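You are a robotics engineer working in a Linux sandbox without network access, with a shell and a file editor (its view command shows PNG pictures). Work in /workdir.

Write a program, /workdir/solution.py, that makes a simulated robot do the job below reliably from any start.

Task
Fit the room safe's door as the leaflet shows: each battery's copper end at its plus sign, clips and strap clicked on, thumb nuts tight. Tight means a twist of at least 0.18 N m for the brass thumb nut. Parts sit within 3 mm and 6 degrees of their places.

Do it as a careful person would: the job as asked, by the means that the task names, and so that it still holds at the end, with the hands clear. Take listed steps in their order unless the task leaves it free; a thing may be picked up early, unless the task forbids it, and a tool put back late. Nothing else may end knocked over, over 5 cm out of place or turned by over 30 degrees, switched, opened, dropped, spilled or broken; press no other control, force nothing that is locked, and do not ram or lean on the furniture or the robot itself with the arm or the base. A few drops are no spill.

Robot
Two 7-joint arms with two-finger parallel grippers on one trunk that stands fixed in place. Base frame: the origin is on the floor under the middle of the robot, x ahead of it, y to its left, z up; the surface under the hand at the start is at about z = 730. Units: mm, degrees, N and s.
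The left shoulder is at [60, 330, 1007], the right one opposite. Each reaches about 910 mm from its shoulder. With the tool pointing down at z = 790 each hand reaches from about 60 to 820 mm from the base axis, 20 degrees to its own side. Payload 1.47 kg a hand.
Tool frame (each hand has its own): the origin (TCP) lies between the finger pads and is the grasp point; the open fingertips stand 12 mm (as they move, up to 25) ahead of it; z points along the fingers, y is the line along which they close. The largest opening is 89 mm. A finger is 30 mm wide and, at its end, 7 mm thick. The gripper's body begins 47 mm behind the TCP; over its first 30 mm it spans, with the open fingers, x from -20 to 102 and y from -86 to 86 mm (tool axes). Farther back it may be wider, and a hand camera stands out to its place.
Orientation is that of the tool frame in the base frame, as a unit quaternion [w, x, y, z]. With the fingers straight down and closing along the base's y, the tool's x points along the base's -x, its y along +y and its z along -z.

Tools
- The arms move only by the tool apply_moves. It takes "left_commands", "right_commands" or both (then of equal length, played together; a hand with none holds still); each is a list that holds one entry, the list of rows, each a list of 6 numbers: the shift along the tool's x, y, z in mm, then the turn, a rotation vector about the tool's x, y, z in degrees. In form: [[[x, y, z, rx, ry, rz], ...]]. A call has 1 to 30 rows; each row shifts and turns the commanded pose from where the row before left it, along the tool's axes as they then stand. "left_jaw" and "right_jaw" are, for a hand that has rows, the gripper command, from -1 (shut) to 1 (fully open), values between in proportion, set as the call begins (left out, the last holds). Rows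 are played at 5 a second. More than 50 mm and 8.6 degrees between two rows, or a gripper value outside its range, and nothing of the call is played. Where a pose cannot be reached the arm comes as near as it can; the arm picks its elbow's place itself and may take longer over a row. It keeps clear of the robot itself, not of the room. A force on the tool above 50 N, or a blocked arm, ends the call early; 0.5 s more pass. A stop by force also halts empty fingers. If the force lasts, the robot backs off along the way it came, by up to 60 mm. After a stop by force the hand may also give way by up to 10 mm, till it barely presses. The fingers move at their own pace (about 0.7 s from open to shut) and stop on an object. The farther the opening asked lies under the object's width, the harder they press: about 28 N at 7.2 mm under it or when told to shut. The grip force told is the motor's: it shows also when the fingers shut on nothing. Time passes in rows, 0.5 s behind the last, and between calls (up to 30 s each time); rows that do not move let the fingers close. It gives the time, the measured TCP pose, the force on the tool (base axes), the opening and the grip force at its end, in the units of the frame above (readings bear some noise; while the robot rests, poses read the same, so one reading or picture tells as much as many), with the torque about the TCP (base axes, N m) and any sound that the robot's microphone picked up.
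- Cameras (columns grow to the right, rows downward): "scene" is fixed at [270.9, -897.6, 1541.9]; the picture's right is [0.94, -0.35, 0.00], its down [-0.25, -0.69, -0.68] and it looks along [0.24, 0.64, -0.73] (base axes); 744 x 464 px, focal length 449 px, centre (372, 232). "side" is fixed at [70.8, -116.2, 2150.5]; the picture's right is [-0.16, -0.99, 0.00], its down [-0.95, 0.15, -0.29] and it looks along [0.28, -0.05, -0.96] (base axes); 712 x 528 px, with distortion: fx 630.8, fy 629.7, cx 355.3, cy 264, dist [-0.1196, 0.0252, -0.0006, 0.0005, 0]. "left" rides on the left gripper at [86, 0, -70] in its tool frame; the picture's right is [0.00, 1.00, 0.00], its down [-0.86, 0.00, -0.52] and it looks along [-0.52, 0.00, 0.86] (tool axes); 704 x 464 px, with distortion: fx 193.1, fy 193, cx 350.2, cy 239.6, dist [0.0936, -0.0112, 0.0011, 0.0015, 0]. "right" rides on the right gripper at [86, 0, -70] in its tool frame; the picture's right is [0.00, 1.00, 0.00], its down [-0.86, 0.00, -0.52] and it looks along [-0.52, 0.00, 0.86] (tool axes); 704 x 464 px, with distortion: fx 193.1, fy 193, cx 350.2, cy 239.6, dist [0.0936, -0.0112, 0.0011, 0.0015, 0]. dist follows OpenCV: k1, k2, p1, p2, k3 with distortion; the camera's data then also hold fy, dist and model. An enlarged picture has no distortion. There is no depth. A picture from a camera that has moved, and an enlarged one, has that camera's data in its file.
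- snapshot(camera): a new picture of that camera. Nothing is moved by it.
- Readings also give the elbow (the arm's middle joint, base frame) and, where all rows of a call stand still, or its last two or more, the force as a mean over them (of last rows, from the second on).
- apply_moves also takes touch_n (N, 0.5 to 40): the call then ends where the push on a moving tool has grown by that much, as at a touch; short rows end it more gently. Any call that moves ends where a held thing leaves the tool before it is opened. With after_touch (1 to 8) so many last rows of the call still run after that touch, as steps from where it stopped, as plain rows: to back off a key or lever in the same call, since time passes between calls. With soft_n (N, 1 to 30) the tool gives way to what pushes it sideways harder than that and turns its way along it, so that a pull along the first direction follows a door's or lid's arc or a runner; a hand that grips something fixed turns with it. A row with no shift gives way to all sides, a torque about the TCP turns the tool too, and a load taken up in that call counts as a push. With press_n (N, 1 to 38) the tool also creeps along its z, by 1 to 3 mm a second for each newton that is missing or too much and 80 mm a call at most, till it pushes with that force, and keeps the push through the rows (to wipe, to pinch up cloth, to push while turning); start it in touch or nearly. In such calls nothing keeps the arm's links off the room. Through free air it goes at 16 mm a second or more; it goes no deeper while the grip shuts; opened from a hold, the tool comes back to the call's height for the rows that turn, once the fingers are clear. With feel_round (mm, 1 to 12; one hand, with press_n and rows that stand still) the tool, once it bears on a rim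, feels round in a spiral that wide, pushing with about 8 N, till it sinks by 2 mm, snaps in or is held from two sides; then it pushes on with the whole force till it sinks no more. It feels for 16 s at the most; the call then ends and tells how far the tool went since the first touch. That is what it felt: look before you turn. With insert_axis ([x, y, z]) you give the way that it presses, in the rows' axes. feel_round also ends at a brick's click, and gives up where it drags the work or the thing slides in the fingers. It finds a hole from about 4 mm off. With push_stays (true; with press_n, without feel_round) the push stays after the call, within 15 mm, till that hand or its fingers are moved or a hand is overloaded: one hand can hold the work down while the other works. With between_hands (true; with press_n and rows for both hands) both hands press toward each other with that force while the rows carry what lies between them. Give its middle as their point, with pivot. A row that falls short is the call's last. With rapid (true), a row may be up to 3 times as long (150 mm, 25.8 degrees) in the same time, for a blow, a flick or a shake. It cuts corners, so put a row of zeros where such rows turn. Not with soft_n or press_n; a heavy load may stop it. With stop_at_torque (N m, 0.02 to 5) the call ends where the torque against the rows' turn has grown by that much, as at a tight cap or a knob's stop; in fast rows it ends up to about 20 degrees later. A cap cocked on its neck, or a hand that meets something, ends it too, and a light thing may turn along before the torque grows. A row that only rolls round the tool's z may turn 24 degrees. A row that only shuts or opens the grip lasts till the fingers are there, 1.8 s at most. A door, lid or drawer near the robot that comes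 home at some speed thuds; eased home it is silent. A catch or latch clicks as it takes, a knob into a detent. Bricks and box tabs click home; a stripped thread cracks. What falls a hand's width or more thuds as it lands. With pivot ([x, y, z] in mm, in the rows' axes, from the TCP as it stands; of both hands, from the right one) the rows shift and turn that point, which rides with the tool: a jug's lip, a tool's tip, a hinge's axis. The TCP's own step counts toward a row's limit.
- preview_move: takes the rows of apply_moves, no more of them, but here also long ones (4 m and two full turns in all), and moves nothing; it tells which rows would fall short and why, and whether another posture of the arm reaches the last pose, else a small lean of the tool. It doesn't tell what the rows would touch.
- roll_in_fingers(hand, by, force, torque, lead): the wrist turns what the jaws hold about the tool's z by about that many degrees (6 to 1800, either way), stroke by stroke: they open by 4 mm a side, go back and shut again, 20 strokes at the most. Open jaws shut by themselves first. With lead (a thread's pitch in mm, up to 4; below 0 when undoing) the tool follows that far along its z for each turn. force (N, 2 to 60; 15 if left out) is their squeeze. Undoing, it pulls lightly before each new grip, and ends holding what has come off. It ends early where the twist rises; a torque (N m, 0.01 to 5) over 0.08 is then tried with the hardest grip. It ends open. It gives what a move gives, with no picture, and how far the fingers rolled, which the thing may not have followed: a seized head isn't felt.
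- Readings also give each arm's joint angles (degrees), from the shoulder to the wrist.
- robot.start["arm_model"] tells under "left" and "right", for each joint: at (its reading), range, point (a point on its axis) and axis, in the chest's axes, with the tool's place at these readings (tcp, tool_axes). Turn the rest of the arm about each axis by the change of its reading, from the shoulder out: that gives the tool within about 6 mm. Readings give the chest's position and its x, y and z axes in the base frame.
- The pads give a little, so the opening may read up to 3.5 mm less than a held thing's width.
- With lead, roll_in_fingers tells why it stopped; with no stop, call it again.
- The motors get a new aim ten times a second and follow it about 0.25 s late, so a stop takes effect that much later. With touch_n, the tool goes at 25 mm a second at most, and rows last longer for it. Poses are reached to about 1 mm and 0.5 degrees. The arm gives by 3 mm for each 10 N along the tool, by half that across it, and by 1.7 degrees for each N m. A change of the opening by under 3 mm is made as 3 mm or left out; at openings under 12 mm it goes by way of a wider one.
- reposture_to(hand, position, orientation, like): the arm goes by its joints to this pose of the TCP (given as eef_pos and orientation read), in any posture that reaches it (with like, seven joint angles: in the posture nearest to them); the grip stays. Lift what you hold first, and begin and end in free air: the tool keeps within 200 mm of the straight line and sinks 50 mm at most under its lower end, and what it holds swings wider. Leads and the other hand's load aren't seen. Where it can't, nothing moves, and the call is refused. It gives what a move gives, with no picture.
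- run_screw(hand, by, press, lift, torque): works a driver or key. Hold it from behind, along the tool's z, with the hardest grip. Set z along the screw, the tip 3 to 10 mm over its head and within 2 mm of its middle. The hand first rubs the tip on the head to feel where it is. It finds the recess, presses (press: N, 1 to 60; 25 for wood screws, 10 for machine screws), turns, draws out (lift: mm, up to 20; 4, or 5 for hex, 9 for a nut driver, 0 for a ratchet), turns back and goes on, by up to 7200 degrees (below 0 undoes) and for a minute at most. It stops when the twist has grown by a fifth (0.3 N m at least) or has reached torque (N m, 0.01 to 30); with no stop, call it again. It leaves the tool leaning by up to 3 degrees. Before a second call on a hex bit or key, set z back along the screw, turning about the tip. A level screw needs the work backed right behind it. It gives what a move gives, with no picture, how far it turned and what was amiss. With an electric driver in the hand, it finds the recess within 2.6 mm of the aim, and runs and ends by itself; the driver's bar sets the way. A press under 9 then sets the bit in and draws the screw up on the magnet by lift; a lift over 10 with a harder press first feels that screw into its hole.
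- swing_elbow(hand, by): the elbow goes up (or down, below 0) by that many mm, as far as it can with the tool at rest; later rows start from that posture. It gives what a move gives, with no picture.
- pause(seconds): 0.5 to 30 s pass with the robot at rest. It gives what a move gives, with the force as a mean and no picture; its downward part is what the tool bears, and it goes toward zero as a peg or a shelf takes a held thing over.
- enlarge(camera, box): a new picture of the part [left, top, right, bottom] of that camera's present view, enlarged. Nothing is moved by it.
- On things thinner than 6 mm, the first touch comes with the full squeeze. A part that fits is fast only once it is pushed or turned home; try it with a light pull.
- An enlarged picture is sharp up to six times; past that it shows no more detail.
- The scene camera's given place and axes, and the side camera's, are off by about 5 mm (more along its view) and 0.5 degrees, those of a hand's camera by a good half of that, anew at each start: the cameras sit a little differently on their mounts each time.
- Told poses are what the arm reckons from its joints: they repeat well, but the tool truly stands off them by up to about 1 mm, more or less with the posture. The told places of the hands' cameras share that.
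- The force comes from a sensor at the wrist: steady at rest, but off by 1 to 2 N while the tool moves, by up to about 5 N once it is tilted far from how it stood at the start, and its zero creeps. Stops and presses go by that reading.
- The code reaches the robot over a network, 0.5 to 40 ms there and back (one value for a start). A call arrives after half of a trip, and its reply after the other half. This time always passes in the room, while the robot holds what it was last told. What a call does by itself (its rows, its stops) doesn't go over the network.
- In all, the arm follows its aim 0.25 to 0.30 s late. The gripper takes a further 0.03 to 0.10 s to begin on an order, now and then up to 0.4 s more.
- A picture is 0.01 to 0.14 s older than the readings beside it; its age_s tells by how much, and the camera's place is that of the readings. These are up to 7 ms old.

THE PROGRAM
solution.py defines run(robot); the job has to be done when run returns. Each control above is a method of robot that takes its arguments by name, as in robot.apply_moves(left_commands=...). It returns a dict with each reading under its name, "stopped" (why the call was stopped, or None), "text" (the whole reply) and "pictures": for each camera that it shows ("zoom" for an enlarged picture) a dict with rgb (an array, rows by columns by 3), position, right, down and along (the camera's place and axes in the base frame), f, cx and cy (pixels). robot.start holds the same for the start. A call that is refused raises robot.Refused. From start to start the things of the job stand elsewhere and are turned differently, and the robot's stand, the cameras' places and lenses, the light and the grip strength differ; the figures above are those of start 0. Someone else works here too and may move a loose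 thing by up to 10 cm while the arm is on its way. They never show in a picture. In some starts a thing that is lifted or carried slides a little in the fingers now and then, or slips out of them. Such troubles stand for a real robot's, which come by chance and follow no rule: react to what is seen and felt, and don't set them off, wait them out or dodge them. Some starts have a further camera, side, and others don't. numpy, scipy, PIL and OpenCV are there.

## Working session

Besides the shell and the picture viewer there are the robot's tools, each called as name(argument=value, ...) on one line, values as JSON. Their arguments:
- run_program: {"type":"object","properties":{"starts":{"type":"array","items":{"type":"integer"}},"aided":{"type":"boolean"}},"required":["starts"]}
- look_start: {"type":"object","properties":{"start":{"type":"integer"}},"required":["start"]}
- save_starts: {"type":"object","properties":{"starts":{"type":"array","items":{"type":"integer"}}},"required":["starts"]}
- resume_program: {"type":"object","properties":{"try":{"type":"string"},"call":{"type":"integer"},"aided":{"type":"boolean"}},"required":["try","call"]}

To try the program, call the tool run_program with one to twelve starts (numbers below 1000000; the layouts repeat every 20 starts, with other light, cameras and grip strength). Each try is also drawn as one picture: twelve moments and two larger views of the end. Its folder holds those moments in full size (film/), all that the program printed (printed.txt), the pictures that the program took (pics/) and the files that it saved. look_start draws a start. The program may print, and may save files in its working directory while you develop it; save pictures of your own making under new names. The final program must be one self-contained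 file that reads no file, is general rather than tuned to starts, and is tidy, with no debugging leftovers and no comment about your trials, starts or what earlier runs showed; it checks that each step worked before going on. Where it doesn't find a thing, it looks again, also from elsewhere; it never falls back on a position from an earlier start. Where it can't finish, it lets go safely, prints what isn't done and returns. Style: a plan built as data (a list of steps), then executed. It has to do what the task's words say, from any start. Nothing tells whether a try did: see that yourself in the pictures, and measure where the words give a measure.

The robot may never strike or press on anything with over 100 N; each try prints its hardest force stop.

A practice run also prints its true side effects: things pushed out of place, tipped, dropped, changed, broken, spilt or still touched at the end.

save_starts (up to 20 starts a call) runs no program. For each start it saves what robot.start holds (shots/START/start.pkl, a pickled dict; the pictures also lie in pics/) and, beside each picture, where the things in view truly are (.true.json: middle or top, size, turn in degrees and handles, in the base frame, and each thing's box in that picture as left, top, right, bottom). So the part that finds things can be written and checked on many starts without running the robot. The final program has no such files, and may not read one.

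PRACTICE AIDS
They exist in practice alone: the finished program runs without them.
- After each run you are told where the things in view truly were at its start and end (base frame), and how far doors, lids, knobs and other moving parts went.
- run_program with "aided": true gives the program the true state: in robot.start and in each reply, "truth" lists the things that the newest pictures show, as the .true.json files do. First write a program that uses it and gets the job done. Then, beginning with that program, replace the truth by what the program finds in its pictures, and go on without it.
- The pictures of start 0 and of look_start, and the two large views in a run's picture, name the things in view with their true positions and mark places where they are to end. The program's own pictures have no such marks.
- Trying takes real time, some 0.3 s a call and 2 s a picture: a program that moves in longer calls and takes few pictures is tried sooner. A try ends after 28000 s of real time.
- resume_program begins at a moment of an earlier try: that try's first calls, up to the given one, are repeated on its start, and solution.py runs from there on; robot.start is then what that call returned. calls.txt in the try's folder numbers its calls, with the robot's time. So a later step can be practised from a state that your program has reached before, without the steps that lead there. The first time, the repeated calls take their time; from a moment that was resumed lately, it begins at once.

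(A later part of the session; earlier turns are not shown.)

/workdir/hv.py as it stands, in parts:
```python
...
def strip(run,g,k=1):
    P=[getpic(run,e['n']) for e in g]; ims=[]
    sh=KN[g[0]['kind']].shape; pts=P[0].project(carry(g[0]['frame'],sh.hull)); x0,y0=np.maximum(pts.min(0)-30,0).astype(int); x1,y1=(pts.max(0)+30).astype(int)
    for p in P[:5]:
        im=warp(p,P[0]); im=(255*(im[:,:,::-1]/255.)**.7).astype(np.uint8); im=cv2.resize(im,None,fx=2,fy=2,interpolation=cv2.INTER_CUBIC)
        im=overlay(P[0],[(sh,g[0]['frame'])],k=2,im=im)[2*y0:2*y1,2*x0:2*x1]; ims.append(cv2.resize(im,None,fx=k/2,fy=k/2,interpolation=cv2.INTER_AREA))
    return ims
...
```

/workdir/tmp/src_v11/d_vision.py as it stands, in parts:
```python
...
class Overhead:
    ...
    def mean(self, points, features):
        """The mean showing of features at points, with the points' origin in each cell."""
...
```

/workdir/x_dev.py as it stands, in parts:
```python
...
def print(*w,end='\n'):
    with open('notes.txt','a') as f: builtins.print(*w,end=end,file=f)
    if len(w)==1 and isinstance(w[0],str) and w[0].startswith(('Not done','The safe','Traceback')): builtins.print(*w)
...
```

```bash
cd /workdir && grep -n -A14 "STEP first thumb nut 410" runs/027_start63/notes.txt | cut -c1-260; n=$(grep -n "^roll_in" runs/027_start63/replies.txt | head -1 | cut -d: -f1); sed -n "$((n-48)),$((n+26))p" runs/027_start63/replies.txt | grep -v "^left_\|^chest\|^$" | cut -c1-400; grep -h -B2 -A3 "  roll" runs/027_start6[07]/notes.txt | cut -c1-220
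```

```text
251:STEP first thumb nut 410.1
252- direct right 25.2 0 14 0.2 [ 515.32 -284.86  768.05] 0.0 pick 0.0 put 0.0
253-  [p92]  see thumb nut 0.65 [0.69 1.16 0.12] [ 0.  0. -0.]
254-  grip 25.2 14 23.9 27.2 [0.4, -0.1, 0.1] [-6.6, 31.5, -21.7, 114.0, 18.4, 37.8, -9.9] [ 0.17  0.15 -0.07] [ 529.83 -574.65  758.77]
255-  [p93]  held 0.72 moved [-0.17 -0.18  0.2 ] [ 0.01  0.01 -0.  ]
256-  [p94]  load 0.72 0.72 0.74 0 [-0. -0.  0.] [-0.  0.  0.] 23.9
257-  door 0.71 [-0.38 -0.09  0.43] [-0.03  0.07 -0.02] 731.07
258-  line 14.52
259-  [p95]  load 0.69 0.69 0.72 0 [-0.  0.  0.] [ 0. -0. -0.] 23.9
260-  door 0.77 [0.39 0.12 0.01] [-0.01  0.05  0.05] 731.05
261-  line 0.76
262-  down [-0.18 -0.28  1.53] [-0.2, -0.2, 0.4] 
263-  roll the grip shut on nothing 190.0 [515.3, -285.3, 796.5] [25.3, 14.7, -19.6, 131.0, 8.6, 35.4, 10.1] 
264-first thumb nut: the thumb nut didn't get tight (the grip shut on nothing)
265-STEP first thumb nut 445.0
apply_moves {'right_commands': [[[0.23608344916794977, 0.4856802070611934, -0.021119893860600314, 0.07266310019315289, 0.0018250191890843404, 0.09827554655296569]]]}
time: 423.1
right_eef_pos: [514.9, -285.0, 803.9]
right_orientation: [0.003, 1.0, 0.001, -0.001]
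right_contact_force: [0.3, 0.0, -0.2]
right_wrist_torque: [0.02, 0.04, 0.0]
right_width: 23.9
right_grip_force: 27.9
right_joint angles: [16.9, 13.1, -11.2, 130.8, 3.8, 36.5, 2.9]
right_elbow: [175.1, -306.2, 1280.9]
right joints allow a turn about the tool's z of: [210.0, -190.0]
apply_moves 19278844682164], [0.035790773678968435, -0.024655077730699304, 1.8315590123080483, 0.012119916797215798, 0.00029665252773112763, 0.021419293821785923], [0.03577214358517722, -0.024281019427291994, 1.8315643733552633, 0.012119780610371661, 0.0003011696167412404, 0.021419307845666393]]], 'touch_n': 6}
time: 424.8
right_eef_pos: [515.2, -285.0, 798.6]
right_orientation: [0.002, 1.0, -0.002, -0.001]
right_contact_force: [-0.2, -0.2, 0.4]
right_wrist_torque: [0.05, 0.06, 0.0]
right_width: 23.9
right_grip_force: 26.9
right_joint angles: [16.8, 13.8, -11.0, 130.9, 4.1, 35.7, 2.9]
right_elbow: [178.1, -305.0, 1279.0]
right joints allow a turn about the tool's z of: [210.0, -190.0]
stopped in row 6 (right hand): the force on the tool changed by as much as was asked; the commanded pose now lies on the row's line, as far along as the tool got
roll_in_fingers {'hand': 'right', 'by': 1800, 'force': 15, 'torque': 0.3, 'lead': 1.0}
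time: 444.3
right_eef_pos: [515.3, -285.3, 796.5]
right_orientation: [-0.001, 0.996, -0.093, 0.0]
right_contact_force: [0.2, 0.2, 0.5]
right_mean force: [0.62, -0.04, 1.32]
right_wrist_torque: [-0.01, 0.06, -0.01]
right_width: 0.0
right_grip_force: 22.7
right_joint angles: [25.3, 14.7, -19.6, 131.0, 8.6, 35.4, 10.1]
right_elbow: [177.9, -294.2, 1277.8]
fingers rolled: 190.0
strokes: 2
stopped: the grip shut on nothing
apply_moves {'right_commands': [[[0.0, 0.0, 0.0, 1.4632255865702565e-17, -7.58107178529054e-20, -7.199999999999999]]]}
  line 1.14
  down [ 0.14  0.5  -0.26] [0.5, 1.0, 0.4] 
  roll None 1080.0 [528.6, -180.5, 792.5] [57.5, 25.5, -40.7, 122.6, 25.5, 40.1, 175.3] 
  roll None 900.0 [528.6, -181.2, 790.2] [56.7, 25.9, -40.0, 122.1, 25.6, 40.7, 175.3] 
  roll the twist at the wrist rose to the torque asked for 183.0 [529.0, -181.0, 789.9] [25.0, 20.1, -7.4, 123.2, 3.9, 37.0, 26.3] 
  [p102]  door 0.84 [-0.19  0.03 -0.03] [-0.    0.02  0.05] 729.76
  seated 0.77 [0.13 0.1  0.19] [-0.28  0.14  0.  ]
STEP second thumb nut 647.5
--
  line 0.76
  down [0.39 0.42 0.03] [0.4, 0.6, 0.7] 
  roll None 1070.0 [673.1, -168.9, 792.6] [36.3, 47.6, -29.9, 83.0, 26.8, 56.7, 165.0] 
  roll None 900.0 [672.5, -169.2, 790.3] [35.7, 47.4, -28.9, 83.3, 26.1, 56.2, 166.1] 
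  roll the twist at the wrist rose to the torque asked for 183.0 [672.4, -169.2, 790.4] [14.4, 43.3, 0.2, 84.2, 0.5, 52.7, 26.0] 
  [p108]  door 0.71 [-0.08  0.18 -0.16] [ 0.01  0.01 -0.11] 729.03
  seated 0.77 [0.36 0.06 0.74] [-0.23  0.19 -0.  ]
  [p109]  [p110]  door 0.86 [-0.76 -0.52  0.7 ] [0.01 0.09 0.15] 729.72
--
  line 0.2
  down [0.88 0.37 0.75] [-0.4, -0.1, 1.0] 
  roll None 1090.0 [368.4, -272.8, 792.3] [-52.0, -20.3, 68.8, 159.1, 36.9, 33.4, 175.3] 
  roll None 900.0 [368.0, -273.1, 789.4] [-53.8, -20.6, 71.1, 159.1, 38.0, 33.0, 175.3] 
  roll the twist at the wrist rose to the torque asked for 183.0 [368.0, -272.8, 789.3] [-23.6, -10.1, 36.7, 160.7, 13.6, 27.6, 31.7] 
  [p99]  door 0.82 [-0.89  0.49  0.02] [ 0.   -0.    0.12] 729.06
  seated 0.76 [ 0.23 -0.18  0.5 ] [-0.23  0.38  0.  ]
STEP second thumb nut 592.1
--
  line 0.76
  down [0.26 0.37 0.77] [-0.9, 0.1, 1.4] 
  roll None 1050.0 [512.4, -275.3, 794.3] [19.0, 14.2, -11.7, 131.5, 3.2, 34.6, 157.3] 
  roll None 900.0 [512.4, -275.7, 791.6] [25.0, 15.1, -17.7, 131.1, 6.6, 35.1, 155.4] 
  roll the twist at the wrist rose to the torque asked for 223.0 [511.0, -275.0, 791.3] [32.0, 15.8, -24.5, 131.2, 9.8, 35.3, 34.7] 
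  [p107]  door 0.71 [0.44 0.51 0.05] [0.02 0.01 0.05] 728.85
  seated 0.74 [-0.23 -0.08  0.51] [ 0.27 -0.44 -0.  ]
  [p108]  [p109]  door 0.85 [-2.17 -0.11  0.15] [-0.    0.06 -0.01] 728.97
```

```bash
cd /workdir && python rep.py 027 80 86 62 60 67 | cut -c1-230 | grep -v "seated 0\.[0-9]* \[.*\] \[.*\]$" ; grep -l -i "feel" runs/0*/notes.txt runs/0*/printed.txt | head -5; grep -h -i "feel\|felt" runs/020*/notes.txt runs/017*/notes.txt runs/017*/printed.txt 2>/dev/null | cut -c1-250 | head -20
```

```text
== runs/027_start60
   first locking bar 9.0    calib left 0.988525809961207 [-2.28 -1.44  0.08] [-0.03  0.    0.03]
   first locking bar 9.0    calib left 0.9815298918543796 [-2.23 -1.46 -0.01] [-0.05  0.01  0.05]
   first locking bar 9.0    calib right 0.9869087264818301 [ 1.54 -3.64 -2.21] [ 0.05  0.   -0.04]
   first locking bar 9.0    calib right 0.9730728308602078 [ 1.61 -3.64 -2.35] [ 0.08  0.   -0.06]
   battery 3 317.7          direct right 50 0 5 22.2 [ 621.88 -303.69  741.44] 0.0 pick 0.0 put 0.0
   battery 3 317.7          see battery 0.82 [1.39 8.53 0.42] [ 0.02 -0.13  0.53]
   battery 4 342.6          ferry left 50 0 14 26.0 [532.92  28.04 730.  ] 0.0 pick 0.0 put 0.0
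   battery strap 395.1      ferry left 18 0 14 14.2 [512.99  48.11 730.  ] 0.0 pick 0.0 put 0.0
   battery 1 831.7          The safe's door is fitted.
   battery 1 831.7          MEM 270 MB cpu 58
== runs/027_start62
   first locking bar 8.5    calib left 0.968041812234065 [-2.55  2.    1.37] [-0.06  0.    0.03]
   first locking bar 8.5    calib left 0.963837278185424 [-2.53  2.    1.3 ] [-0.09  0.01  0.07]
   first locking bar 8.5    calib right 0.9793834472403806 [-1.5   0.45  0.73] [ 0.06  0.   -0.03]
   first locking bar 8.5    calib right 0.978968771604391 [-1.47  0.45  0.66] [ 0.08  0.01 -0.05]
   second locking bar 78.7  see locking bar 0.02 [ 0.12 -0.93  0.  ] [0.   0.   0.97]
   second locking bar 78.7  second locking bar: the locking bar isn't where it was
   second locking bar 83.8  identify locking bar [(0.55, array([ 483., -501.,  746.]), 0), (0.45, array([ 486., -501.,  746.]), 0), (0.42, array([ 483., -502.,  743.]), 0)]
   second locking bar 83.8  identify locking bar [(0.68, array([ 483., -501.,  745.]), 0), (0.26, array([ 483., -500.,  741.]), 5), (0.26, array([ 477., -500.,  738.]), 90)]
   second clip 190.0        down [0.2  0.21 2.02] [-0.6, 1.3, 1.4]
   battery 1 327.5          see battery 0.87 [ 0.77  5.98 -0.1 ] [ 0.    0.   -0.59]
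   battery strap 422.0      pull None [ 0.2  0.6 12.9] [-5.8, 6.6, 14.5]
   battery strap 422.0      battery strap: the strap didn't click on
   battery strap 462.5      identify strap [(0.73, array([471.,   1., 738.]), 0), (0.49, array([468.,   4., 737.]), 180), (0.46, array([471.,   2., 749.]), 180)]
   battery strap 462.5      identify strap [(0.58, array([469.,   3., 737.]), 0), (0.32, array([470.,   4., 739.]), 12), (0.31, array([470.,   3., 746.]), 172)]
   battery strap 462.5      down [ 0.73 -0.76  2.16] [0.2, 0.1, 0.8]
   battery strap 462.5      door 0.8 [-4.02  0.7  -1.17] [0.03 0.06 0.12] 727.65
   battery strap 462.5      door 0.82 [ 3.92 -0.73  0.89] [-0.06 -0.02 -0.09] 728.6
   battery strap 462.5      door 0.81 [-3.94  0.73 -0.99] [0.02 0.06 0.09] 727.61
   battery strap 462.5      door 0.82 [ 3.93 -0.73  0.92] [-0.06 -0.01 -0.09] 728.6
   battery strap 462.5      door 0.81 [-3.94  0.72 -0.98] [0.02 0.06 0.09] 727.61
   gear bridge 571.5        door 0.74 [ 3.23 -0.81  1.23] [-0.05  0.07 -0.11] 728.71
   gear bridge 571.5        down [ 0.15 -0.39 13.58] [0.1, 0.6, -0.2]
   gear bridge 571.5        again1 [0.29 0.8  0.18] [0.0, 0.8, 0.4]
   second thumb nut 769.4   second thumb nut: the thumb nut didn't get tight (the grip shut on nothing)
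   second thumb nut 806.9   identify thumb nut [(0.37, array([ 384., -248.,  743.]), 6), (0.34, array([ 503., -283.,  761.]), 83), (0.34, array([ 382., -250.,  741.]), 10)]
   second thumb nut 806.9   identify thumb nut [(0.54, array([ 383., -248.,  743.]), 2), (0.45, array([ 383., -248.,  746.]), 177), (0.42, array([ 384., -248.,  744.]), 9)]
   second thumb nut 806.9   ferry right 25.2 0 3 44.2 [ 388.78 -417.66  730.  ] 0.0 pick 2.0 put 0.0
   second thumb nut 806.9   second thumb nut: the fingers met something on their way to the thumb nut
   second thumb nut 863.6   identify thumb nut [(0.52, array([ 383., -249.,  742.]), 6), (0.51, array([ 383., -249.,  746.]), 2), (0.49, array([ 383., -248.,  744.]), 10)]
   second thumb nut 863.6   identify thumb nut [(0.53, array([ 383., -248.,  742.]), 2), (0.44, array([ 383., -248.,  745.]), 178), (0.32, array([ 385., -250.,  745.]), 2)]
   second thumb nut 863.6   second thumb nut: there is no way to take the thumb nut
   second thumb nut 888.6   identify thumb nut [(0.5, array([ 383., -248.,  743.]), 6), (0.39, array([ 382., -249.,  747.]), 160), (0.36, array([ 383., -251.,  739.]), 19)]
   second thumb nut 888.6   identify thumb nut [(0.5, array([ 384., -248.,  743.]), 1), (0.42, array([ 384., -248.,  746.]), 179), (0.34, array([ 385., -250.,  746.]), 1)]
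   second thumb nut 888.6   identify thumb nut [(0.24, array([ 515., -306.,  766.]), 91), (0.19, array([ 515., -309.,  782.]), 87), (0.19, array([ 515., -303.,  768.]), 39)]
   second thumb nut 888.6   ferry right 25.2 0 5 37.1 [ 368.78 -417.66  730.  ] 0.0 pick 1.0 put 0.0
   second thumb nut 888.6   second thumb nut: the right arm didn't get there (stopped in row 3 (right hand): the held thing left the tool; the commanded pose is now the measured one)
   second thumb nut 1033.8  identify thumb nut [(0.69, array([ 390., -281.,  745.]), 27), (0.44, array([ 387., -280.,  745.]), 173), (0.41, array([ 389., -282.,  745.]), 45)]
   second thumb nut 1033.8  identify thumb nut [(0.51, array([ 390., -280.,  745.]), 28), (0.49, array([ 388., -280.,  748.]), 152), (0.35, array([ 386., -281.,  747.]), 157)]
   second thumb nut 1033.8  ferry right 25.2 30 5 58.9 [ 388.78 -417.66  730.  ] 0.0 pick 7.0 put 30.0
   second thumb nut 1033.8  held 0.48 moved [ 0.78  0.05 -0.21] [ 0.36 -0.76  0.03]
   second thumb nut 1033.8  see thumb nut 0.5 [ 0.21  1.21 -0.09] [ 0.01 -0.   -0.  ]
   second thumb nut 1033.8  held 0.44 moved [ 0.39 -0.33 -0.27] [-0. -0.  0.]
   second thumb nut 1033.8  down [-0.19 -0.53  3.3 ] [0.4, -0.3, 1.7]
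   second thumb nut 1033.8  again0 [ 0.01 -0.23  2.9 ] [0.6, -0.1, 0.7]
   second thumb nut 1033.8  again1 [-0.35  0.16  2.9 ] [0.2, 0.4, 1.8]
   second thumb nut 1033.8  again1 [-0.25  0.26  2.7 ] [0.5, 0.1, 0.4]
   second thumb nut 1033.8  again2 [-0.02  0.08  2.7 ] [0.5, 0.2, 0.9]
   second thumb nut 1033.8  again2 [0.08 0.08 2.4 ] [0.3, 0.1, 0.7]
   second thumb nut 1033.8  again3 [0.32 0.21 2.2 ] [0.1, 0.0, 2.1]
   second thumb nut 1033.8  again3 [ 0.62 -0.19  2.2 ] [0.5, -0.2, 1.9]
   second thumb nut 1033.8  again4 [-0.8  -0.26  2.3 ] [0.6, -0.3, 0.9]
   second thumb nut 1033.8  again4 [-0.7  -0.36  2.3 ] [0.0, 0.3, 2.3]
   second thumb nut 1033.8  load 0.27 0.39 0.69 2 [-1.58 -1.89 -1.77] [ 3.36 -2.02  0.03] 24.1
   second thumb nut 1033.8  second thumb nut: the thumb nut has slid in the fingers
   second thumb nut 1128.3  identify thumb nut [(0.9, array([ 388., -418.,  737.]), 180), (0.79, array([ 389., -418.,  737.]), 0), (0.43, array([ 388., -418.,  733.]), 0)]
   second thumb nut 1128.3  identify thumb nut [(0.71, array([ 390., -418.,  737.]), 180), (0.56, array([ 389., -419.,  736.]), 0), (0.31, array([ 390., -419.,  733.]), 0)]
   second thumb nut 1128.3  ferry right 25.2 130 3 472.4 [ 395.33 -419.41  744.21] 95.0 pick 50.0 put 35.0
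   second thumb nut 1128.3  identify thumb nut [(0.72, array([ 390., -419.,  742.]), 90), (0.71, array([ 387., -418.,  742.]), 90), (0.37, array([ 388., -420.,  737.]), 0)]
   second thumb nut 1128.3  identify thumb nut [(0.59, array([ 391., -419.,  742.]), 90), (0.56, array([ 387., -419.,  743.]), 90), (0.29, array([ 385., -419.,  737.]), 180)]
   second thumb nut 1128.3  ferry right 25.2 90 14 97.8 [ 393.99 -437.66  737.47] 50.0 pick 0.0 put 40.0
   second thumb nut 1128.3  identify thumb nut [(0.89, array([ 399., -438.,  737.]), 0), (0.83, array([ 398., -437.,  737.]), 180), (0.58, array([ 399., -438.,  740.]), 177)]
   second thumb nut 1128.3  identify thumb nut [(0.77, array([ 399., -437.,  738.]), 0), (0.47, array([ 398., -437.,  737.]), 180), (0.36, array([ 398., -437.,  741.]), 175)]
   small gear 1490.1        The safe's door is fitted.
   small gear 1490.1        MEM 287 MB cpu 457
== runs/027_start67
   first locking bar 8.9    calib left 0.9270974774571029 [-0.81  0.11  0.93] [-0.1   0.    0.06]
   first locking bar 8.9    calib left 0.9243961454314344 [-0.64  0.07  0.69] [-0.14  0.    0.11]
   first locking bar 8.9    calib right 0.9598995764465894 [ 0.98 -3.15  2.26] [ 0.06  0.   -0.08]
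   first locking bar 8.9    calib right 0.950639270991087 [ 1.16 -3.12  2.01] [ 0.11  0.   -0.1 ]
   first locking bar 8.9    down [-0.31 -1.2   8.91] [-0.2, 0.0, -1.8]
   first locking bar 8.9    again0 [0.69 0.4  0.91] [-0.8, 0.4, -0.2]
   second clip 131.4        down [0.27 0.46 1.65] [0.3, 2.1, 0.2]
   battery 4 319.5          ferry left 14 0 14 44.5 [514.81  44.06 730.  ] 0.0 pick 0.0 put 0.0
   second thumb nut 592.1   ferry right 25.2 10 14 28.8 [ 574.91 -635.94  730.13] 0.0 pick 10.0 put 10.0
   second thumb nut 592.1   The safe's door is fitted.
   second thumb nut 592.1   MEM 263 MB cpu 60
== runs/027_start80
   first locking bar 9.3    calib left 0.9888260736184962 [-3.32 -1.12  2.4 ] [-0.02  0.    0.04]
   first locking bar 9.3    calib left 0.9747725645640145 [-3.2  -1.16  2.25] [-0.04  0.    0.05]
   first locking bar 9.3    calib right 0.9803878686007331 [1.06 0.9  0.04] [-0.05 -0.   -0.  ]
   first locking bar 9.3    calib right 0.9854845281909493 [ 1.25  0.92 -0.14] [-0.05 -0.    0.02]
   second locking bar 82.2  down [ 0.55 -0.37  8.72] [-0.1, -0.2, -1.7]
   second locking bar 82.2  again0 [0.45 0.63 6.92] [-0.4, -0.3, -1.6]
   second locking bar 82.2  again1 [-0.17 -0.06  6.92] [-0.2, -0.3, -1.9]
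   second locking bar 82.2  again1 [ 0.33 -0.16  6.92] [-0.4, -0.6, -0.1]
   second locking bar 82.2  again2 [-0.42 -0.97  7.02] [-0.1, -0.2, -1.7]
   second locking bar 82.2  again2 [-0.32 -0.17  6.92] [-0.1, 0.6, 0.2]
   second locking bar 82.2  again3 [0.15 0.01 7.32] [1.3, -0.2, -1.4]
   second locking bar 82.2  again3 [ 0.15 -0.09  7.12] [0.1, -0.4, 0.6]
   second locking bar 82.2  again4 [-0.34  0.16  7.32] [-0.1, -0.4, -2.1]
   second locking bar 82.2  again4 [-0.24  0.46  7.12] [-0.6, -0.4, 0.1]
   second locking bar 82.2  load 0.4 0.45 0.76 2 [-2.83 -0.37 -4.47] [-0.29  6.07  0.1 ] 18.0
   second locking bar 82.2  second locking bar: the locking bar has slid in the fingers
   second locking bar 119.2 gone key barrel [451.63 -67.17 743.1 ] [1.9796991e-05, 2.9973125e-05]
   second locking bar 119.2 identify locking bar [(0.68, array([456.,  14., 744.]), 0), (0.36, array([457.,  13., 742.]), 0), (0.29, array([456.,  13., 737.]), 24)]
   second locking bar 119.2 identify locking bar [(0.67, array([456.,  14., 744.]), 0), (0.44, array([459.,  16., 743.]), 0), (0.32, array([461.,  19., 743.]), 0)]
   first clip 219.2         down [-0.53  0.9   2.32] [-0.1, 0.4, 0.8]
   second clip 248.1        down [0.18 1.22 3.33] [1.4, 1.1, 0.3]
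   yoke 283.4               down [0.22 0.35 3.71] [1.0, -0.5, 0.1]
   motor 319.7              down [-0.33 -1.34  1.52] [0.5, -1.3, 0.6]
   small gear 341.6         down [0.92 0.01 2.35] [0.8, -0.3, 1.3]
   large gear 361.2         held 0.47 moved [ 0.13 -0.38 -0.28] [-0.03 -0.01  0.51]
   large gear 361.2         down [ 0.9  -0.05  1.54] [1.6, -1.0, 0.6]
   circuit board 378.1      ferry left 16 0 14 17.8 [435.9  131.77 730.  ] 0.0 pick 0.0 put 0.0
   circuit board 378.1      load 0.51 0.5 0.8 2 [ 1.39  0.49 -2.32] [-0.15  0.04 -0.06] 16.0
   circuit board 378.1      circuit board: the circuit board has slid in the fingers
   circuit board 424.2      identify circuit board [(0.8, array([ 619., -410.,  738.]), 0), (0.4, array([ 618., -408.,  735.]), 0), (0.34, array([ 618., -407.,  718.]), 180)]
   circuit board 424.2      identify circuit board [(0.78, array([ 617., -408.,  738.]), 0), (0.31, array([ 617., -408.,  720.]), 180), (0.21, array([ 617., -408.,  720.]), 180)]
   battery 2 538.5          held 0.79 moved [ 0.07  2.36 -0.15] [-0.08  0.72 -0.13]
   battery 2 538.5          down [ 0.78 -0.03  2.49] [0.4, -0.8, 0.9]
   battery 3 558.0          ferry left 50 0 5 21.9 [535.83  11.7  730.  ] 0.0 pick 0.0 put 0.0
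   battery 4 609.0          ferry left 14 0 14 32.4 [535.97  31.7  730.  ] 0.0 pick 0.0 put 0.0
   battery strap 655.2      ferry left 18 0 14 14.2 [515.9   51.77 730.  ] 0.0 pick 0.0 put 0.0
   battery strap 655.2      down [ 0.82 -0.06  2.1 ] [0.9, -1.0, 0.6]
   gear bridge 715.7        down [0.45 0.86 9.29] [1.4, -0.8, -1.3]
   gear bridge 715.7        again1 [ 0.72 -0.14 10.29] [2.0, -0.7, -1.9]
   gear bridge 715.7        again2 [ 0.37  0.25 12.19] [4.5, -0.3, -2.5]
   gear bridge 715.7        again3 [ 1.34 -0.17 11.69] [1.6, -0.9, -2.0]
   gear bridge 715.7        again4 [0.05 0.09 2.59] [0.3, -0.9, -0.8]
   first thumb nut 744.1    down [1.1  0.11 2.16] [0.4, -1.3, -0.2]
   first thumb nut 744.1    again0 [1.1  0.21 2.06] [0.9, -1.6, 0.7]
   first thumb nut 744.1    again1 [-1.13  0.51  5.86] [-0.2, -1.1, 0.3]
   first thumb nut 744.1    again1 [ 0.07 -0.19  5.66] [1.0, -1.5, -0.1]
   first thumb nut 744.1    again2 [-0.18  0.11  5.86] [0.8, -0.6, -0.3]
   first thumb nut 744.1    again2 [0.62 0.81 1.76] [-0.2, -0.6, 9.7]
   second thumb nut 922.4   down [ 1.45 -0.16  2.35] [2.3, -1.8, 0.8]
   second thumb nut 922.4   again0 [ 1.35 -0.26  2.35] [1.7, -2.9, 7.6]
   second thumb nut 922.4   again1 [ 1.52 -1.06  2.35] [0.9, -1.7, 1.2]
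   second thumb nut 922.4   again1 [ 1.42 -1.06  2.25] [-2.1, -3.6, 9.1]
   second thumb nut 922.4   again2 [1.48 0.73 2.35] [0.0, -1.4, 1.3]
   second thumb nut 922.4   again2 [1.38 0.73 2.25] [0.1, -0.6, 7.9]
   second thumb nut 922.4   again3 [ 2.25 -0.19  2.35] [4.6, 0.2, -0.8]
   second thumb nut 922.4   again3 [ 2.15 -0.19  2.35] [7.6, -0.4, 3.7]
   second thumb nut 922.4   again4 [ 0.46 -0.34  2.35] [4.5, -0.3, -0.4]
   second thumb nut 922.4   again4 [ 0.46 -0.34  2.35] [3.6, -1.4, 7.2]
   second thumb nut 922.4   second thumb nut: the thumb nut is caught
   second thumb nut 953.5   identify thumb nut [(0.88, array([ 475., -208.,  738.]), 180), (0.42, array([ 476., -207.,  735.]), 6), (0.34, array([ 474., -210.,  734.]), 15)]
   second thumb nut 953.5   identify thumb nut [(0.74, array([ 475., -208.,  736.]), 0), (0.68, array([ 478., -208.,  737.]), 0), (0.28, array([ 475., -208.,  739.]), 174)]
   battery 1 1195.5         The safe's door is fitted.
   battery 1 1195.5         MEM 294 MB cpu 229
== runs/027_start86
   first locking bar 9.8    calib left 0.9694993236485652 [-5.02 -0.69  2.11] [-0.08  0.    0.05]
   first locking bar 9.8    calib left 0.9467212935224154 [-5.01 -0.69  2.14] [-0.11  0.    0.09]
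   first locking bar 9.8    calib right 0.9776200329556186 [ 3.75 -0.39  1.48] [0.02 0.   0.  ]
   first locking bar 9.8    calib right 0.9792227944907023 [ 3.87 -0.4   1.38] [ 0.01  0.   -0.  ]
   second locking bar 80.9  down [ 0.79 -0.57  6.4 ] [-0.2, 0.0, -1.9]
   second locking bar 80.9  again0 [ 0.39 -0.47  1.6 ] [-0.4, -0.4, -0.7]
   first clip 106.6         down [ 0.44 -0.52  1.83] [-0.5, 0.1, 1.1]
   second clip 134.0        down [ 0.47 -0.07  1.91] [-0.1, 0.0, 1.2]
   motor 192.9              down [ 0.55 -0.16  3.93] [-0.6, -0.8, 0.1]
   motor 192.9              again0 [ 0.35 -0.26  0.93] [-0.6, -0.7, 1.1]
   battery 4 333.3          down [ 0.45 -0.82  5.66] [0.2, 0.3, 0.2]
   battery 4 333.3          again0 [ 0.65 -1.02  4.56] [-0.5, 1.4, 8.1]
   battery 4 333.3          again1 [0.85 0.18 0.46] [3.1, -0.1, 0.7]
   second thumb nut 577.4   down [0.15 0.37 2.57] [-0.1, -0.3, 0.3]
   second thumb nut 577.4   again0 [ 0.25 -0.13  0.07] [-3.5, -2.8, 8.9]
   small gear 748.0         The safe's door is fitted.
   small gear 748.0         MEM 266 MB cpu 54
  felt [-0.91 -1.34  0.5 ] [0.1, 0.2, 0.7] ['time: 81.5', 'the right tool went since the first touch: [-0.9, -1.3, -7.8]', 'stopped in row 3 (right hand): it sank and bears again, or is held from two sides; the commanded pose is now the measured one'
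  felt [-2.29  0.26  0.73] [0.2, -1.0, -2.0] ['time: 109.3', 'the right tool went since the first touch: [-2.7, 0.9, -0.4]', 'stopped in row 3 (right hand): it sank and bears again, or is held from two sides; the commanded pose is now the measured on
  felt [ 0.7  -0.9   2.21] [-0.2, -0.8, -2.0] ['time: 111.8', 'the right tool went since the first touch: [-0.4, -0.2, -6.8]', 'stopped in row 3 (right hand): it sank and bears again, or is held from two sides; the commanded pose is now the measured 
  felt [ 0.33 -0.95  2.04] [1.4, -0.2, -2.3] ['time: 140.8', 'the right tool went since the first touch: [-0.8, -1.1, -7.5]', 'stopped in row 3 (right hand): it sank and bears again, or is held from two sides; the commanded pose is now the measured o
  felt [0.06 1.83 2.02] [0.5, -0.8, -0.2] ['time: 241.6', 'the right tool went since the first touch: [-0.3, 1.3, 0.2]', 'stopped in row 3 (right hand): it sank and bears again, or is held from two sides; the commanded pose is now the measured one']
  felt [ 1.42 -2.03  6.66] [0.4, 0.0, 1.2] ['time: 191.7', 'the right tool went since the first touch: [0.8, -1.5, -5.7]', 'stopped in row 3 (right hand): it sank and bears again, or is held from two sides; the commanded pose is now the measured one'
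  felt [ 0.79 -1.51  6.89] [0.4, -0.3, 1.0] ['time: 239.3', 'the right tool went since the first touch: [-0.1, -1.2, -5.6]', 'stopped in row 3 (right hand): it sank and bears again, or is held from two sides; the commanded pose is now the measured on
  felt [-1.42 -1.67 -0.6 ] [0.5, 0.0, 1.9] ['time: 250.6', 'the right tool went since the first touch: [-2.7, -1.5, -9.6]', 'stopped in row 3 (right hand): it sank and bears again, or is held from two sides; the commanded pose is now the measured one
  felt [ 0.02 -2.04  0.07] [0.3, 0.8, 0.2] ['time: 486.9', 'the right tool went since the first touch: [-0.4, -2.0, 0.3]', 'stopped in row 3 (right hand): it sank and bears again, or is held from two sides; the commanded pose is now the measured one'
  felt [-1.82 -0.07 -0.59] [-0.1, 0.1, 2.0] ['time: 392.9', 'the left tool went since the first touch: [-2.2, 0.4, -8.2]', 'stopped in row 3 (left hand): it sank and bears again, or is held from two sides; the commanded pose is now the measured one']
```

```bash
cd /workdir && cat > t36.py <<'E'
import re,glob,numpy as np,collections
rows=[]
for d in sorted(glob.glob('runs/02[0-7]_start*/notes.txt')):
    step=None
    for l in open(d):
        l=re.sub(r'\s*\[p\d+\]','',l.rstrip()).strip()
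        if not l: continue
        w=l.split()[0]; v=[float(x) for x in re.findall(r'-?\d+\.?\d*(?:e-?\d+)?',l)]
        if w=='STEP': step=' '.join(l.split()[1:-1]); cur=None
        elif w in('direct','ferry'): arm=l.split()[1]; lean=v[1]; cur=dict(run=d.split('/')[1],step=step,arm=arm,lean=lean,pz=0,D=None,r=[])
        elif cur is None: pass
        elif w=='see': cur['pz']+=v[3]; cur['see']=v[3]
        elif w=='held': cur['pz']+=v[3]; cur['held']=v[3]
        elif w=='load' and v[3]>0: cur['bad']=1
        elif w=='door' and not cur['r']: cur['D']=v[-1]
        elif w=='down' or w.startswith('again'):
            v=v[1:] if w!='down' else v
            cur['r'].append(v[:3])
        elif w=='seated' and cur['r']:
            if not cur.get('bad') and cur['D']: rows.append(cur)
            cur=None
by=collections.defaultdict(list)
for c in rows:
    k=re.sub(r'first |second | \d','',c['step']); by[k].append((c['r'][-1][2],c['D']-730,c['pz'],len(c['r'])))
for k,a in by.items():
    a=np.array(a); r,D,p,n=a.T
    X=np.c_[np.ones(len(a)),D,p]; co=np.linalg.lstsq(X,r,rcond=None)[0]
    print(k.ljust(14),len(a),'r %.2f+-%.2f'%(r.mean(),r.std()),'D %.2f+-%.2f'%(D.mean(),D.std()),'pz %.2f+-%.2f'%(p.mean(),p.std()),'r+D %.2f+-%.2f'%((r+D).mean(),(r+D).std()),'r+D-p +-%.2f'%(r+D-p).std(),'reg',co.round(2),'res %.2f'%(r-X@co).std(),'again %.2f'%(n>1).mean())
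import pickle; pickle.dump(rows,open('tmp/downs.pkl','wb'))
for run in sorted({c['run'] for c in rows}):
    if run[:3] in('025','027'):
        cs=[c for c in rows if c['run']==run and c['arm']=='right']
        print(run,' '.join('%.1f/%.1f'%(c['r'][-1][2],c['D']-730) for c in cs))
E
python t36.py
```

```text
Traceback (most recent call last):
  File "/workdir/t36.py", line 11, in <module>
    elif cur is None: pass
         ^^^
NameError: name 'cur' is not defined. Did you mean: 'chr'?
```

```bash
cd /workdir && sed -n 1,260p src/d_vision.py
```

```text
# ---------------------------------------------------------------- seeing

SCATTER = qmc.Halton(6, scramble=False).random(700) * 2 - 1


def sample(image, pixels):
    """Bilinear samples of an image at an array of (column, row) places."""
    grid = np.asarray(pixels, np.float32).reshape(len(pixels), -1, 2)
    values = cv2.remap(image, grid, None, cv2.INTER_LINEAR, borderMode=cv2.BORDER_CONSTANT)
    return values.reshape(np.shape(pixels)[:-1] + image.shape[2:])


def edge_tensor(rgb, blur):
    """Per pixel: the squared relative colour slope along x, across and along y."""
    smooth = cv2.GaussianBlur(rgb.astype(np.float32), (0, 0), blur)
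    level = cv2.GaussianBlur(smooth, (0, 0), 3 * blur + 2) + 25
    dx, dy = (cv2.Scharr(smooth, -1, *d, scale=1 / 32) / level for d in ((1, 0), (0, 1)))
    return np.dstack([(dx * dx).mean(2), (dx * dy).mean(2), (dy * dy).mean(2)])


def slope_across(tensor, nx, ny):
    """The slope of edges whose normal is about (nx, ny); other edges count nothing."""
    across = tensor[..., 0] * nx * nx + 2 * tensor[..., 1] * nx * ny + tensor[..., 2] * ny * ny
    return np.sqrt(np.maximum(3 * across - 2 * (tensor[..., 0] + tensor[..., 2]), 0))


class Picture:
    """A picture without distortion, and the camera that took it."""

    def __init__(self, data, mount, screens, table):
        self.rgb = data["rgb"]
        self.table = table  # The table's colour as this camera sees it.
        self.focal = data["f"]
        self.centre = np.array([data["cx"], data["cy"]]) - 0.5
        self.told = pose(data["position"])
        self.told[:3, :3] = Rotation.from_matrix(
            np.c_[data["right"], data["down"], data["along"]]).as_matrix()
        self.camera = self.told @ mount
        self.tool = self.told @ inverse(CAMERA_IN_TOOL)
        self.screens = [(shape, self.tool) for shape in screens]
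        self.tensor = edge_tensor(self.rgb, 0.9)
        slope = np.sqrt(self.tensor[::4, ::4, 0] + self.tensor[::4, ::4, 2])
        self.grain = float(np.percentile(slope, 45))

    def project(self, points):
        local = carry(inverse(self.camera), points)
        return local[..., :2] / np.maximum(local[..., 2:], 1.0) * self.focal + self.centre

    def pixel_at(self, points):
        """The size of a pixel at these points, in mm."""
        return float(np.mean((points - self.camera[:3, 3]) @ self.camera[:3, 2])) / self.focal

    def on_table(self, pixel):
        ray = self.camera[:3, :3] @ np.r_[(pixel - self.centre) / self.focal, 1]
        return self.camera[:3, 3] + ray * (self.camera[2, 3] - TABLE) / max(-ray[2], 0.1)

    def inside(self, pixels, border=3):
        limit = np.array(self.rgb.shape[1::-1]) - border
        return ((pixels > border) & (pixels < limit)).all(-1)

    def screened(self, points, others=()):
        """Which points are out of the picture, or behind the hand or other things."""
        hidden = ~self.inside(self.project(points))
        for shape, frame in [*self.screens, *others]:
            back = inverse(frame)
            hidden[~hidden] = shape.hides(carry(back, points[~hidden]),
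                                          carry(back, self.camera[:3, 3]), 0.7)
        return hidden

    def shows(self, thing, others=()):
        """The share of a thing that is in view."""
        return 1 - self.screened(carry(thing.frame, thing.kind.rough.edges[::2, :3]), others).mean()

    def contour(self, shape, frame, others=()):
        """A shape's visible edge samples in the base frame: point, tangent, weight."""
        points, tangent, weight = shape.contour(carry(inverse(frame), self.camera[:3, 3]))
        world = carry(frame, points)
        keep = ~self.screened(world, others)
        return world[keep], tangent[keep] @ frame[:3, :3].T, weight[keep]

    def ignore(self, shape, frame):
        """Blank out the edges that a known thing accounts for."""
        radius = max(2, round(1.2 / self.pixel_at(frame[:3, 3])))
        for pixel in self.project(self.contour(shape, frame)[0]).round().astype(int).tolist():
            cv2.circle(self.tensor, pixel, radius, (0, 0, 0), -1)

    def edges_near(self, points, tangent, reach):
        """Edges within reach mm to either side of contour samples.

        Gives each sample's sideways direction in space, the edges' offsets along it in mm and
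        their strengths from 0 to 1.
        """
        sideways = unit(np.cross(tangent, points - self.camera[:3, 3]))
        pixels = self.project(points)
        along = unit(self.project(points + tangent * 0.1) - pixels)
        normal = along[:, ::-1] * [1, -1]
        scale = ((self.project(points + sideways * 0.1) - pixels) * normal).sum(1) * 10
        half = int(np.clip(reach * np.median(np.abs(scale)), 4, 60))
        steps = np.arange(-half, half + 1.0)
        places = pixels[:, None] + steps[:, None] * normal[:, None]
        tensor = sum(sample(self.tensor, places + k * along[:, None]) for k in (-1.5, 0, 1.5)) / 3
        slope = slope_across(tensor, normal[:, :1], normal[:, 1:])
        left, middle, right = slope[:, :-2], slope[:, 1:-1], slope[:, 2:]
        peak = (middle > left) & (middle >= right)
        exact = steps[1:-1] + 0.5 * (right - left) / np.maximum(2 * middle - left - right, 1e-9)
        excess = np.maximum(middle - self.grain, 0) * peak
        strength = excess ** 2 / (excess ** 2 + (0.012 + self.grain) ** 2)
        best = np.argsort(-strength, axis=1)[:, :6]
        return (sideways, np.take_along_axis(exact, best, 1) / scale[:, None],
                np.take_along_axis(strength, best, 1))


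def likeliest(offsets, strength, spread):
    """For each sample, the edge most likely to be its own: offset and trust."""
    trust = strength * np.exp(-0.5 * np.minimum((offsets / spread) ** 2, 50))
    best = trust.argmax(1)[:, None]
    return np.take_along_axis(offsets, best, 1)[:, 0], np.take_along_axis(trust, best, 1)[:, 0]


def twist_rows(points, sideways, frame):
    """How a small shift (mm) and turn (degrees) in a frame's axes move points sideways."""
    moment = np.cross(points - frame[:3, 3], sideways) * math.pi / 180
    return np.hstack([sideways @ frame[:3, :3], moment @ frame[:3, :3]])


@dataclass(eq=False)
class Thing:
    """A thing of some kind at a pose, and how well the pictures showed it there (0 to 1)."""
    kind: Kind
    frame: np.ndarray
    score: float = 0.0

    @property
    def solid(self):
        return self.kind.rough, self.frame

    @property
    def middle(self):
        return carry(self.frame, self.kind.middle)

    @property
    def tilt(self):
        return float(slant(self.frame[:3, 2]))

    @property
    def perched(self):
        """Whether it lies on something rather than flat on the table."""
        return lowest(*self.solid) > TABLE + 2.5

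    def refit(self, pictures, leeway, others):
        """Fit it to pictures, within a leeway along and about the base's axes."""
        kind, start, leeway = self.kind, self.frame, np.array(leeway, float)
        leeway[5] *= kind.period > 90 or abs(self.frame[2, 2]) < 0.99
        self.frame, self.score = fit(kind.rough, self.frame, pictures, leeway, others, pose(self.middle))
        if kind.rough is not kind.shape and pictures[0].pixel_at(self.middle) < 0.45:
            rest = (min(leeway[2], 1.5), *leeway[3:5] / 2, kind.period / 2)
            self.frame, self.score = max((fit(kind.shape, frame, pictures, (*shift, *rest), others)
                                          for frame, shift in ((self.frame, (1, 1)), (start, leeway[:2]))),
                                         key=lambda result: result[1])
        roll = round(heading((self.frame[2, 2], -self.frame[2, 1])) / kind.roll) * kind.roll
        self.frame = self.frame @ turned_about(kind.middle, (roll, 0, 0), np.eye(4))

    def surround(self, gap):
        """Points on the table, so far outside its footprint."""
        hull = carry(self.frame, self.kind.rough.hull)
        outward = np.array([bearing(angle) for angle in range(0, 360, 15)])
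        points = hull[(hull @ outward.T).argmax(0)] + outward * gap
        points = np.vstack([points, (points + np.roll(points, 1, 0))[::3] / 2])
        return np.c_[points[:, :2], np.full(len(points), TABLE)]


class Evidence:
    """The edges that pictures show near a shape's contour, linear in a twist about a pivot."""

    def __init__(self, shape, frame, pivot, pictures, others, reach):
        rows, offsets, strengths, weights, pixels = [], [], [], [], []
        for picture in pictures:
            points, tangent, weight = picture.contour(shape, frame, others)
            if len(points) < 8:
                continue
            pixel = picture.pixel_at(points)
            sideways, offset, strength = picture.edges_near(points, tangent, reach + 3 * pixel)
            rows.append(twist_rows(points, sideways, pivot))
            offsets.append(offset), strengths.append(strength), weights.append(weight)
            pixels.append(np.full(len(points), pixel))
        self.found = bool(rows)
        if rows:
            self.rows, self.offsets, self.strengths, self.pixel, weight = map(
                np.concatenate, (rows, offsets, strengths, pixels, weights))
            self.weight = weight / weight.sum()

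    def scores(self, twists, spread, most=250):
        """For each twist, the share of the contour that then lies on edges."""
        some = slice(None, None, 1 + len(self.rows) // most)
        moved = (twists @ self.rows[some].T).astype(np.float32)
        width = np.maximum(self.pixel[some], spread).astype(np.float32)
        best = np.zeros_like(moved)
        for offset, strength in zip(self.offsets[some].T, self.strengths[some].T):
            np.maximum(best, strength * np.exp(-0.5 * ((offset - moved) / width) ** 2), out=best)
        return best @ self.weight[some] / self.weight[some].sum()

    def settle(self, twist, spreads, leeway, gone):
        """The best twist near this one. The prior draws the twist toward -gone."""
        prior = 1 / np.maximum(leeway / 2, 1e-3) ** 2
        for spread in spreads:
            width = np.maximum(self.pixel, spread)[:, None]
            miss, trust = likeliest(self.offsets - (self.rows @ twist)[:, None], self.strengths, width)
            weight = trust * self.weight / (0.03 + 0.1 * width[:, 0]) ** 2
            normal = self.rows.T @ (self.rows * weight[:, None]) + np.diag(prior)
            twist = twist + np.linalg.solve(normal, self.rows.T @ (weight * miss) - prior * (gone + twist))
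        return twist


def fit(shape, frame, pictures, leeway, others=(), pivot=None):
    """Move a pose till the shape's contour lies on the pictures' edges; returns it and a score.

    The leeway tells how far it may be off along and about the axes of the pivot (its own frame
    if there is none). Others are solids that may hide the shape.
    """
    pivot = frame if pivot is None else pivot
    leeway, held = np.array(leeway, float), inverse(pivot) @ frame
    size = np.linalg.norm(carry(held, shape.edges[:, :3]), axis=1).max()
    reach = math.hypot(leeway[:3].max(), math.radians(leeway[3:].max()) * size)
    evidence = Evidence(shape, frame, pivot, pictures, others, reach)
    if not evidence.found:
        return frame, 0.0
    tries, spread = np.vstack([np.zeros(6), SCATTER * leeway]), reach / 8
    leaders = tries[np.argsort(-evidence.scores(tries, spread))[:8]]
    settled = np.array([evidence.settle(twist, spread * np.array([1, 0.7, 0.5, 0.3, 0.2, 0]), leeway, 0)
                        for twist in leaders])
    merit = evidence.scores(settled, 0.15) - 0.01 * ((settled / np.maximum(leeway, 1e-3)) ** 2).sum(1)
    gone = settled[merit.argmax()]
    for spread in (max(0.4, reach / 12), 0.25, 0.15):
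        there = pivot @ pose(gone[:3], gone[3:])
        evidence = Evidence(shape, there @ held, there, pictures, others, 2 * spread)
        if not evidence.found:
            return frame, 0.0
        twist = evidence.settle(np.zeros(6), [spread] * 4, leeway, gone)
        gone = gone + twist
    return pivot @ pose(gone[:3], gone[3:]) @ held, float(evidence.scores(twist[None], 0.25, 9999)[0])


# Ranges of redness, blueness and lightness against the table, as logarithms of ratios.
PAINTS = {
    "table": ((-0.04, 0.04), (-0.07, 0.03), (-0.5, 0.15)),
    "wood": ((0.1, 0.3), (-0.35, -0.1), (-0.6, 0.0)),
    "slate": ((-0.16, -0.03), (0.12, 0.35), (-1.3, -0.3)),
    "steel": ((-0.1, 0.0), (0.05, 0.18), (-1.0, 0.7)),
    "white": ((-0.05, 0.02), (0.05, 0.16), (-0.1, 0.4)),
    "ivory": ((-0.03, 0.02), (0.015, 0.07), (0.02, 0.4)),
    "brass": ((0.0, 0.22), (-0.75, -0.25), (-0.8, 0.5)),
    "gilt": ((-0.15, 0.25), (-0.75, -0.2), (-0.9, 0.4)),
    "copper": ((0.2, 0.6), (-1.1, -0.25), (-1.4, 0.1)),
    "red": ((0.6, 1.2), (-0.25, 0.05), (-1.3, -0.3)),
    "blue": ((-0.8, -0.2), (0.35, 0.9), (-1.3, -0.2)),
    "teal": ((-1.4, -0.3), (0.03, 0.25), (-1.0, 0.0)),
    "green": ((-0.9, -0.15), (-0.3, 0.05), (-1.2, -0.1)),
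    "black": ((-0.15, 0.05), (0.0, 0.3), (-2.5, -0.5)),
```

```bash
cd /workdir && sed -i 's/^    step=None$/    step=cur=None/' t36.py && python t36.py
```

```text
locking bar    41 r 0.56+-0.45 D -0.78+-0.59 pz -0.13+-0.26 r+D -0.22+-0.49 r+D-p +-0.49 reg [ 0.25 -0.33 -0.43] res 0.35 again 0.05
clip           34 r 1.46+-0.50 D -0.94+-0.59 pz -0.26+-0.29 r+D 0.51+-0.25 r+D-p +-0.35 reg [ 0.73 -0.74 -0.13] res 0.21 again 0.00
battery strap  15 r 1.10+-0.56 D -1.05+-0.70 pz 0.08+-0.30 r+D 0.05+-0.41 r+D-p +-0.42 reg [ 0.45 -0.63 -0.09] res 0.33 again 0.00
key barrel     17 r 0.42+-0.44 D -0.83+-0.66 pz -0.13+-0.25 r+D -0.41+-0.33 r+D-p +-0.19 reg [-0.19 -0.85  0.74] res 0.18 again 0.00
small gear     16 r 0.38+-0.69 D -0.93+-0.74 pz -0.15+-0.20 r+D -0.55+-0.30 r+D-p +-0.32 reg [-0.42 -0.83 -0.15] res 0.28 again 0.00
gear bridge    16 r 0.75+-0.64 D -1.09+-0.91 pz -0.20+-0.38 r+D -0.34+-0.39 r+D-p +-0.30 reg [ 0.02 -0.7   0.14] res 0.23 again 0.12
thumb nut      29 r 0.58+-0.54 D -1.07+-0.70 pz -0.04+-0.20 r+D -0.50+-0.60 r+D-p +-0.61 reg [ 0.13 -0.41 -0.21] res 0.44 again 0.10
circuit board  14 r 0.41+-0.34 D -1.15+-0.68 pz -0.66+-0.24 r+D -0.74+-0.54 r+D-p +-0.48 reg [-0.09 -0.23 -0.35] res 0.26 again 0.07
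yoke           14 r 0.79+-0.89 D -1.07+-0.69 pz -0.39+-0.27 r+D -0.28+-0.49 r+D-p +-0.40 reg [-0.1  -1.45  1.68] res 0.31 again 0.00
motor          15 r 0.54+-0.45 D -0.90+-0.61 pz -0.00+-0.29 r+D -0.36+-0.30 r+D-p +-0.20 reg [-0.2  -0.82  0.56] res 0.17 again 0.13
large gear     15 r -0.17+-0.59 D -0.94+-0.75 pz -0.09+-0.29 r+D -1.10+-0.32 r+D-p +-0.19 reg [-1.06 -1.05  1.03] res 0.19 again 0.00
battery        56 r 0.27+-0.54 D -0.93+-0.63 pz -0.08+-0.26 r+D -0.66+-0.62 r+D-p +-0.52 reg [-0.2  -0.55  0.52] res 0.47 again 0.09
025_start72 0.8/-0.8 0.5/-0.3 1.3/-0.5 1.0/-0.3 0.9/-1.2 0.9/-0.8 0.4/-0.5 0.5/-0.7 -0.1/-0.8 0.3/-0.8 1.0/-0.7 -0.2/-0.7 0.9/-1.1 0.5/-1.0 0.6/-0.8
025_start73 0.3/-0.8 1.0/-1.2 1.8/-1.3 1.3/-0.9 0.5/-0.9 0.9/-1.1 1.0/-1.1 -0.1/-1.1 -0.2/-0.6 0.4/-0.6 -0.3/-0.7 0.2/-0.7 0.9/-1.2 1.0/-1.4 1.2/-1.6 -0.4/-1.4
025_start74 0.8/-1.1 1.3/-1.5 1.7/-1.4 1.4/-1.0 0.7/-1.4 0.5/-1.0 0.6/-1.0 0.1/-1.1 -0.8/-0.6 0.3/-0.7 -0.1/-0.6 0.3/-0.6 -0.3/-0.9 0.5/-0.5 0.8/-1.4 0.2/-1.2 0.5/-0.9
025_start75 1.0/-1.7 0.4/-0.7 1.9/-1.3 1.5/-1.1 1.1/-1.4 0.6/-1.0 0.6/-1.1 0.4/-1.1 -0.1/-1.1 -0.1/-1.0 0.7/-1.2 0.7/-1.3 0.2/-1.3 0.9/-1.3 0.8/-1.2 0.6/-1.1 0.6/-1.4
025_start76 0.4/-1.2 0.3/-1.2 1.3/-0.9 1.5/-0.9 0.5/-1.3 0.8/-0.9 0.1/-0.9 -0.3/-0.8 0.1/-1.2 1.2/-1.5 0.7/-1.3 0.7/-1.2 0.1/-0.8
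025_start77 0.1/-0.1 0.6/-0.5 1.0/-0.2 1.2/-0.5 0.1/-0.1 -0.1/0.2 0.3/-0.0 -0.0/-0.3 -0.4/-0.1 0.4/-0.5 0.6/-0.4 -0.1/-0.2 -0.1/-0.1 -0.1/0.0 0.2/-0.1 -0.3/0.0 -0.2/-0.5
025_start78 1.1/-1.1 1.1/-0.9 1.4/-1.0 1.8/-1.3 0.9/-1.6 0.7/-1.3 0.2/-1.0 0.4/-1.4 1.1/-1.6 1.7/-1.8 0.6/-1.2
025_start79 0.7/-0.8 0.7/-0.7 1.6/-1.1 0.8/-0.6 0.4/-1.1 0.5/-0.8 0.2/-0.9 -0.3/-0.8 -0.6/-0.7 0.2/-1.0 0.5/-1.0 0.5/-0.9 0.0/-0.8 -0.1/-1.0 0.8/-0.6 1.0/-1.1 0.3/-1.0 0.5/-0.9
027_start60 0.1/-0.5 -0.2/-0.2 1.2/-0.4 1.0/-0.5 0.2/-0.6 -0.1/-0.5 0.8/-1.2 -0.2/-0.3 -0.7/-0.5 -0.3/-0.6 -0.3/-0.5 -0.2/-0.5 -0.1/-0.4 -0.6/-0.4 0.6/-0.8 1.0/-0.8 -0.3/-0.2 0.0/-0.8
027_start62 0.0/0.0 0.1/-0.3 1.5/-0.6 2.0/-1.2 0.8/-0.9 0.3/-0.6 0.1/-0.5 0.5/-0.8 0.0/-1.4 0.5/-1.0 -0.6/-0.7 0.8/-0.6 0.2/-0.4 1.0/-1.0 0.8/-0.5
027_start63 -0.4/0.5 -0.4/0.8 0.9/0.1 0.6/0.5 -0.3/0.6 -0.6/0.7 -0.5/0.4 -0.8/0.5 -0.9/0.6 0.2/0.6 -0.7/0.5
027_start67 0.9/-1.2 0.6/-0.8 1.3/-1.1 1.6/-1.0 0.9/-1.4 0.8/-1.3 0.9/-1.5 0.5/-1.1 0.0/-1.1 0.8/-1.4 0.1/-0.9 -0.1/-1.1 0.5/-0.7 0.3/-0.6 0.2/-0.8 0.8/-1.4 0.8/-1.0 0.8/-1.2
027_start80 1.2/-2.2 0.2/-2.0 2.3/-1.9 3.3/-2.8 3.7/-2.6 1.4/-2.2 1.5/-2.3 2.4/-3.2 1.5/-2.9 0.8/-3.2 -0.2/-2.5 2.5/-2.6 1.0/-2.8 0.1/-2.7 2.1/-2.9 2.6/-3.8 1.8/-3.0 0.9/-3.2
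027_start86 1.0/-1.0 1.6/-1.2 1.8/-1.5 1.9/-1.3 0.6/-1.2 0.6/-1.2 0.9/-1.4 0.8/-1.3 0.2/-1.5 0.3/-1.1 0.7/-1.4 1.3/-1.5 0.1/-0.9
```

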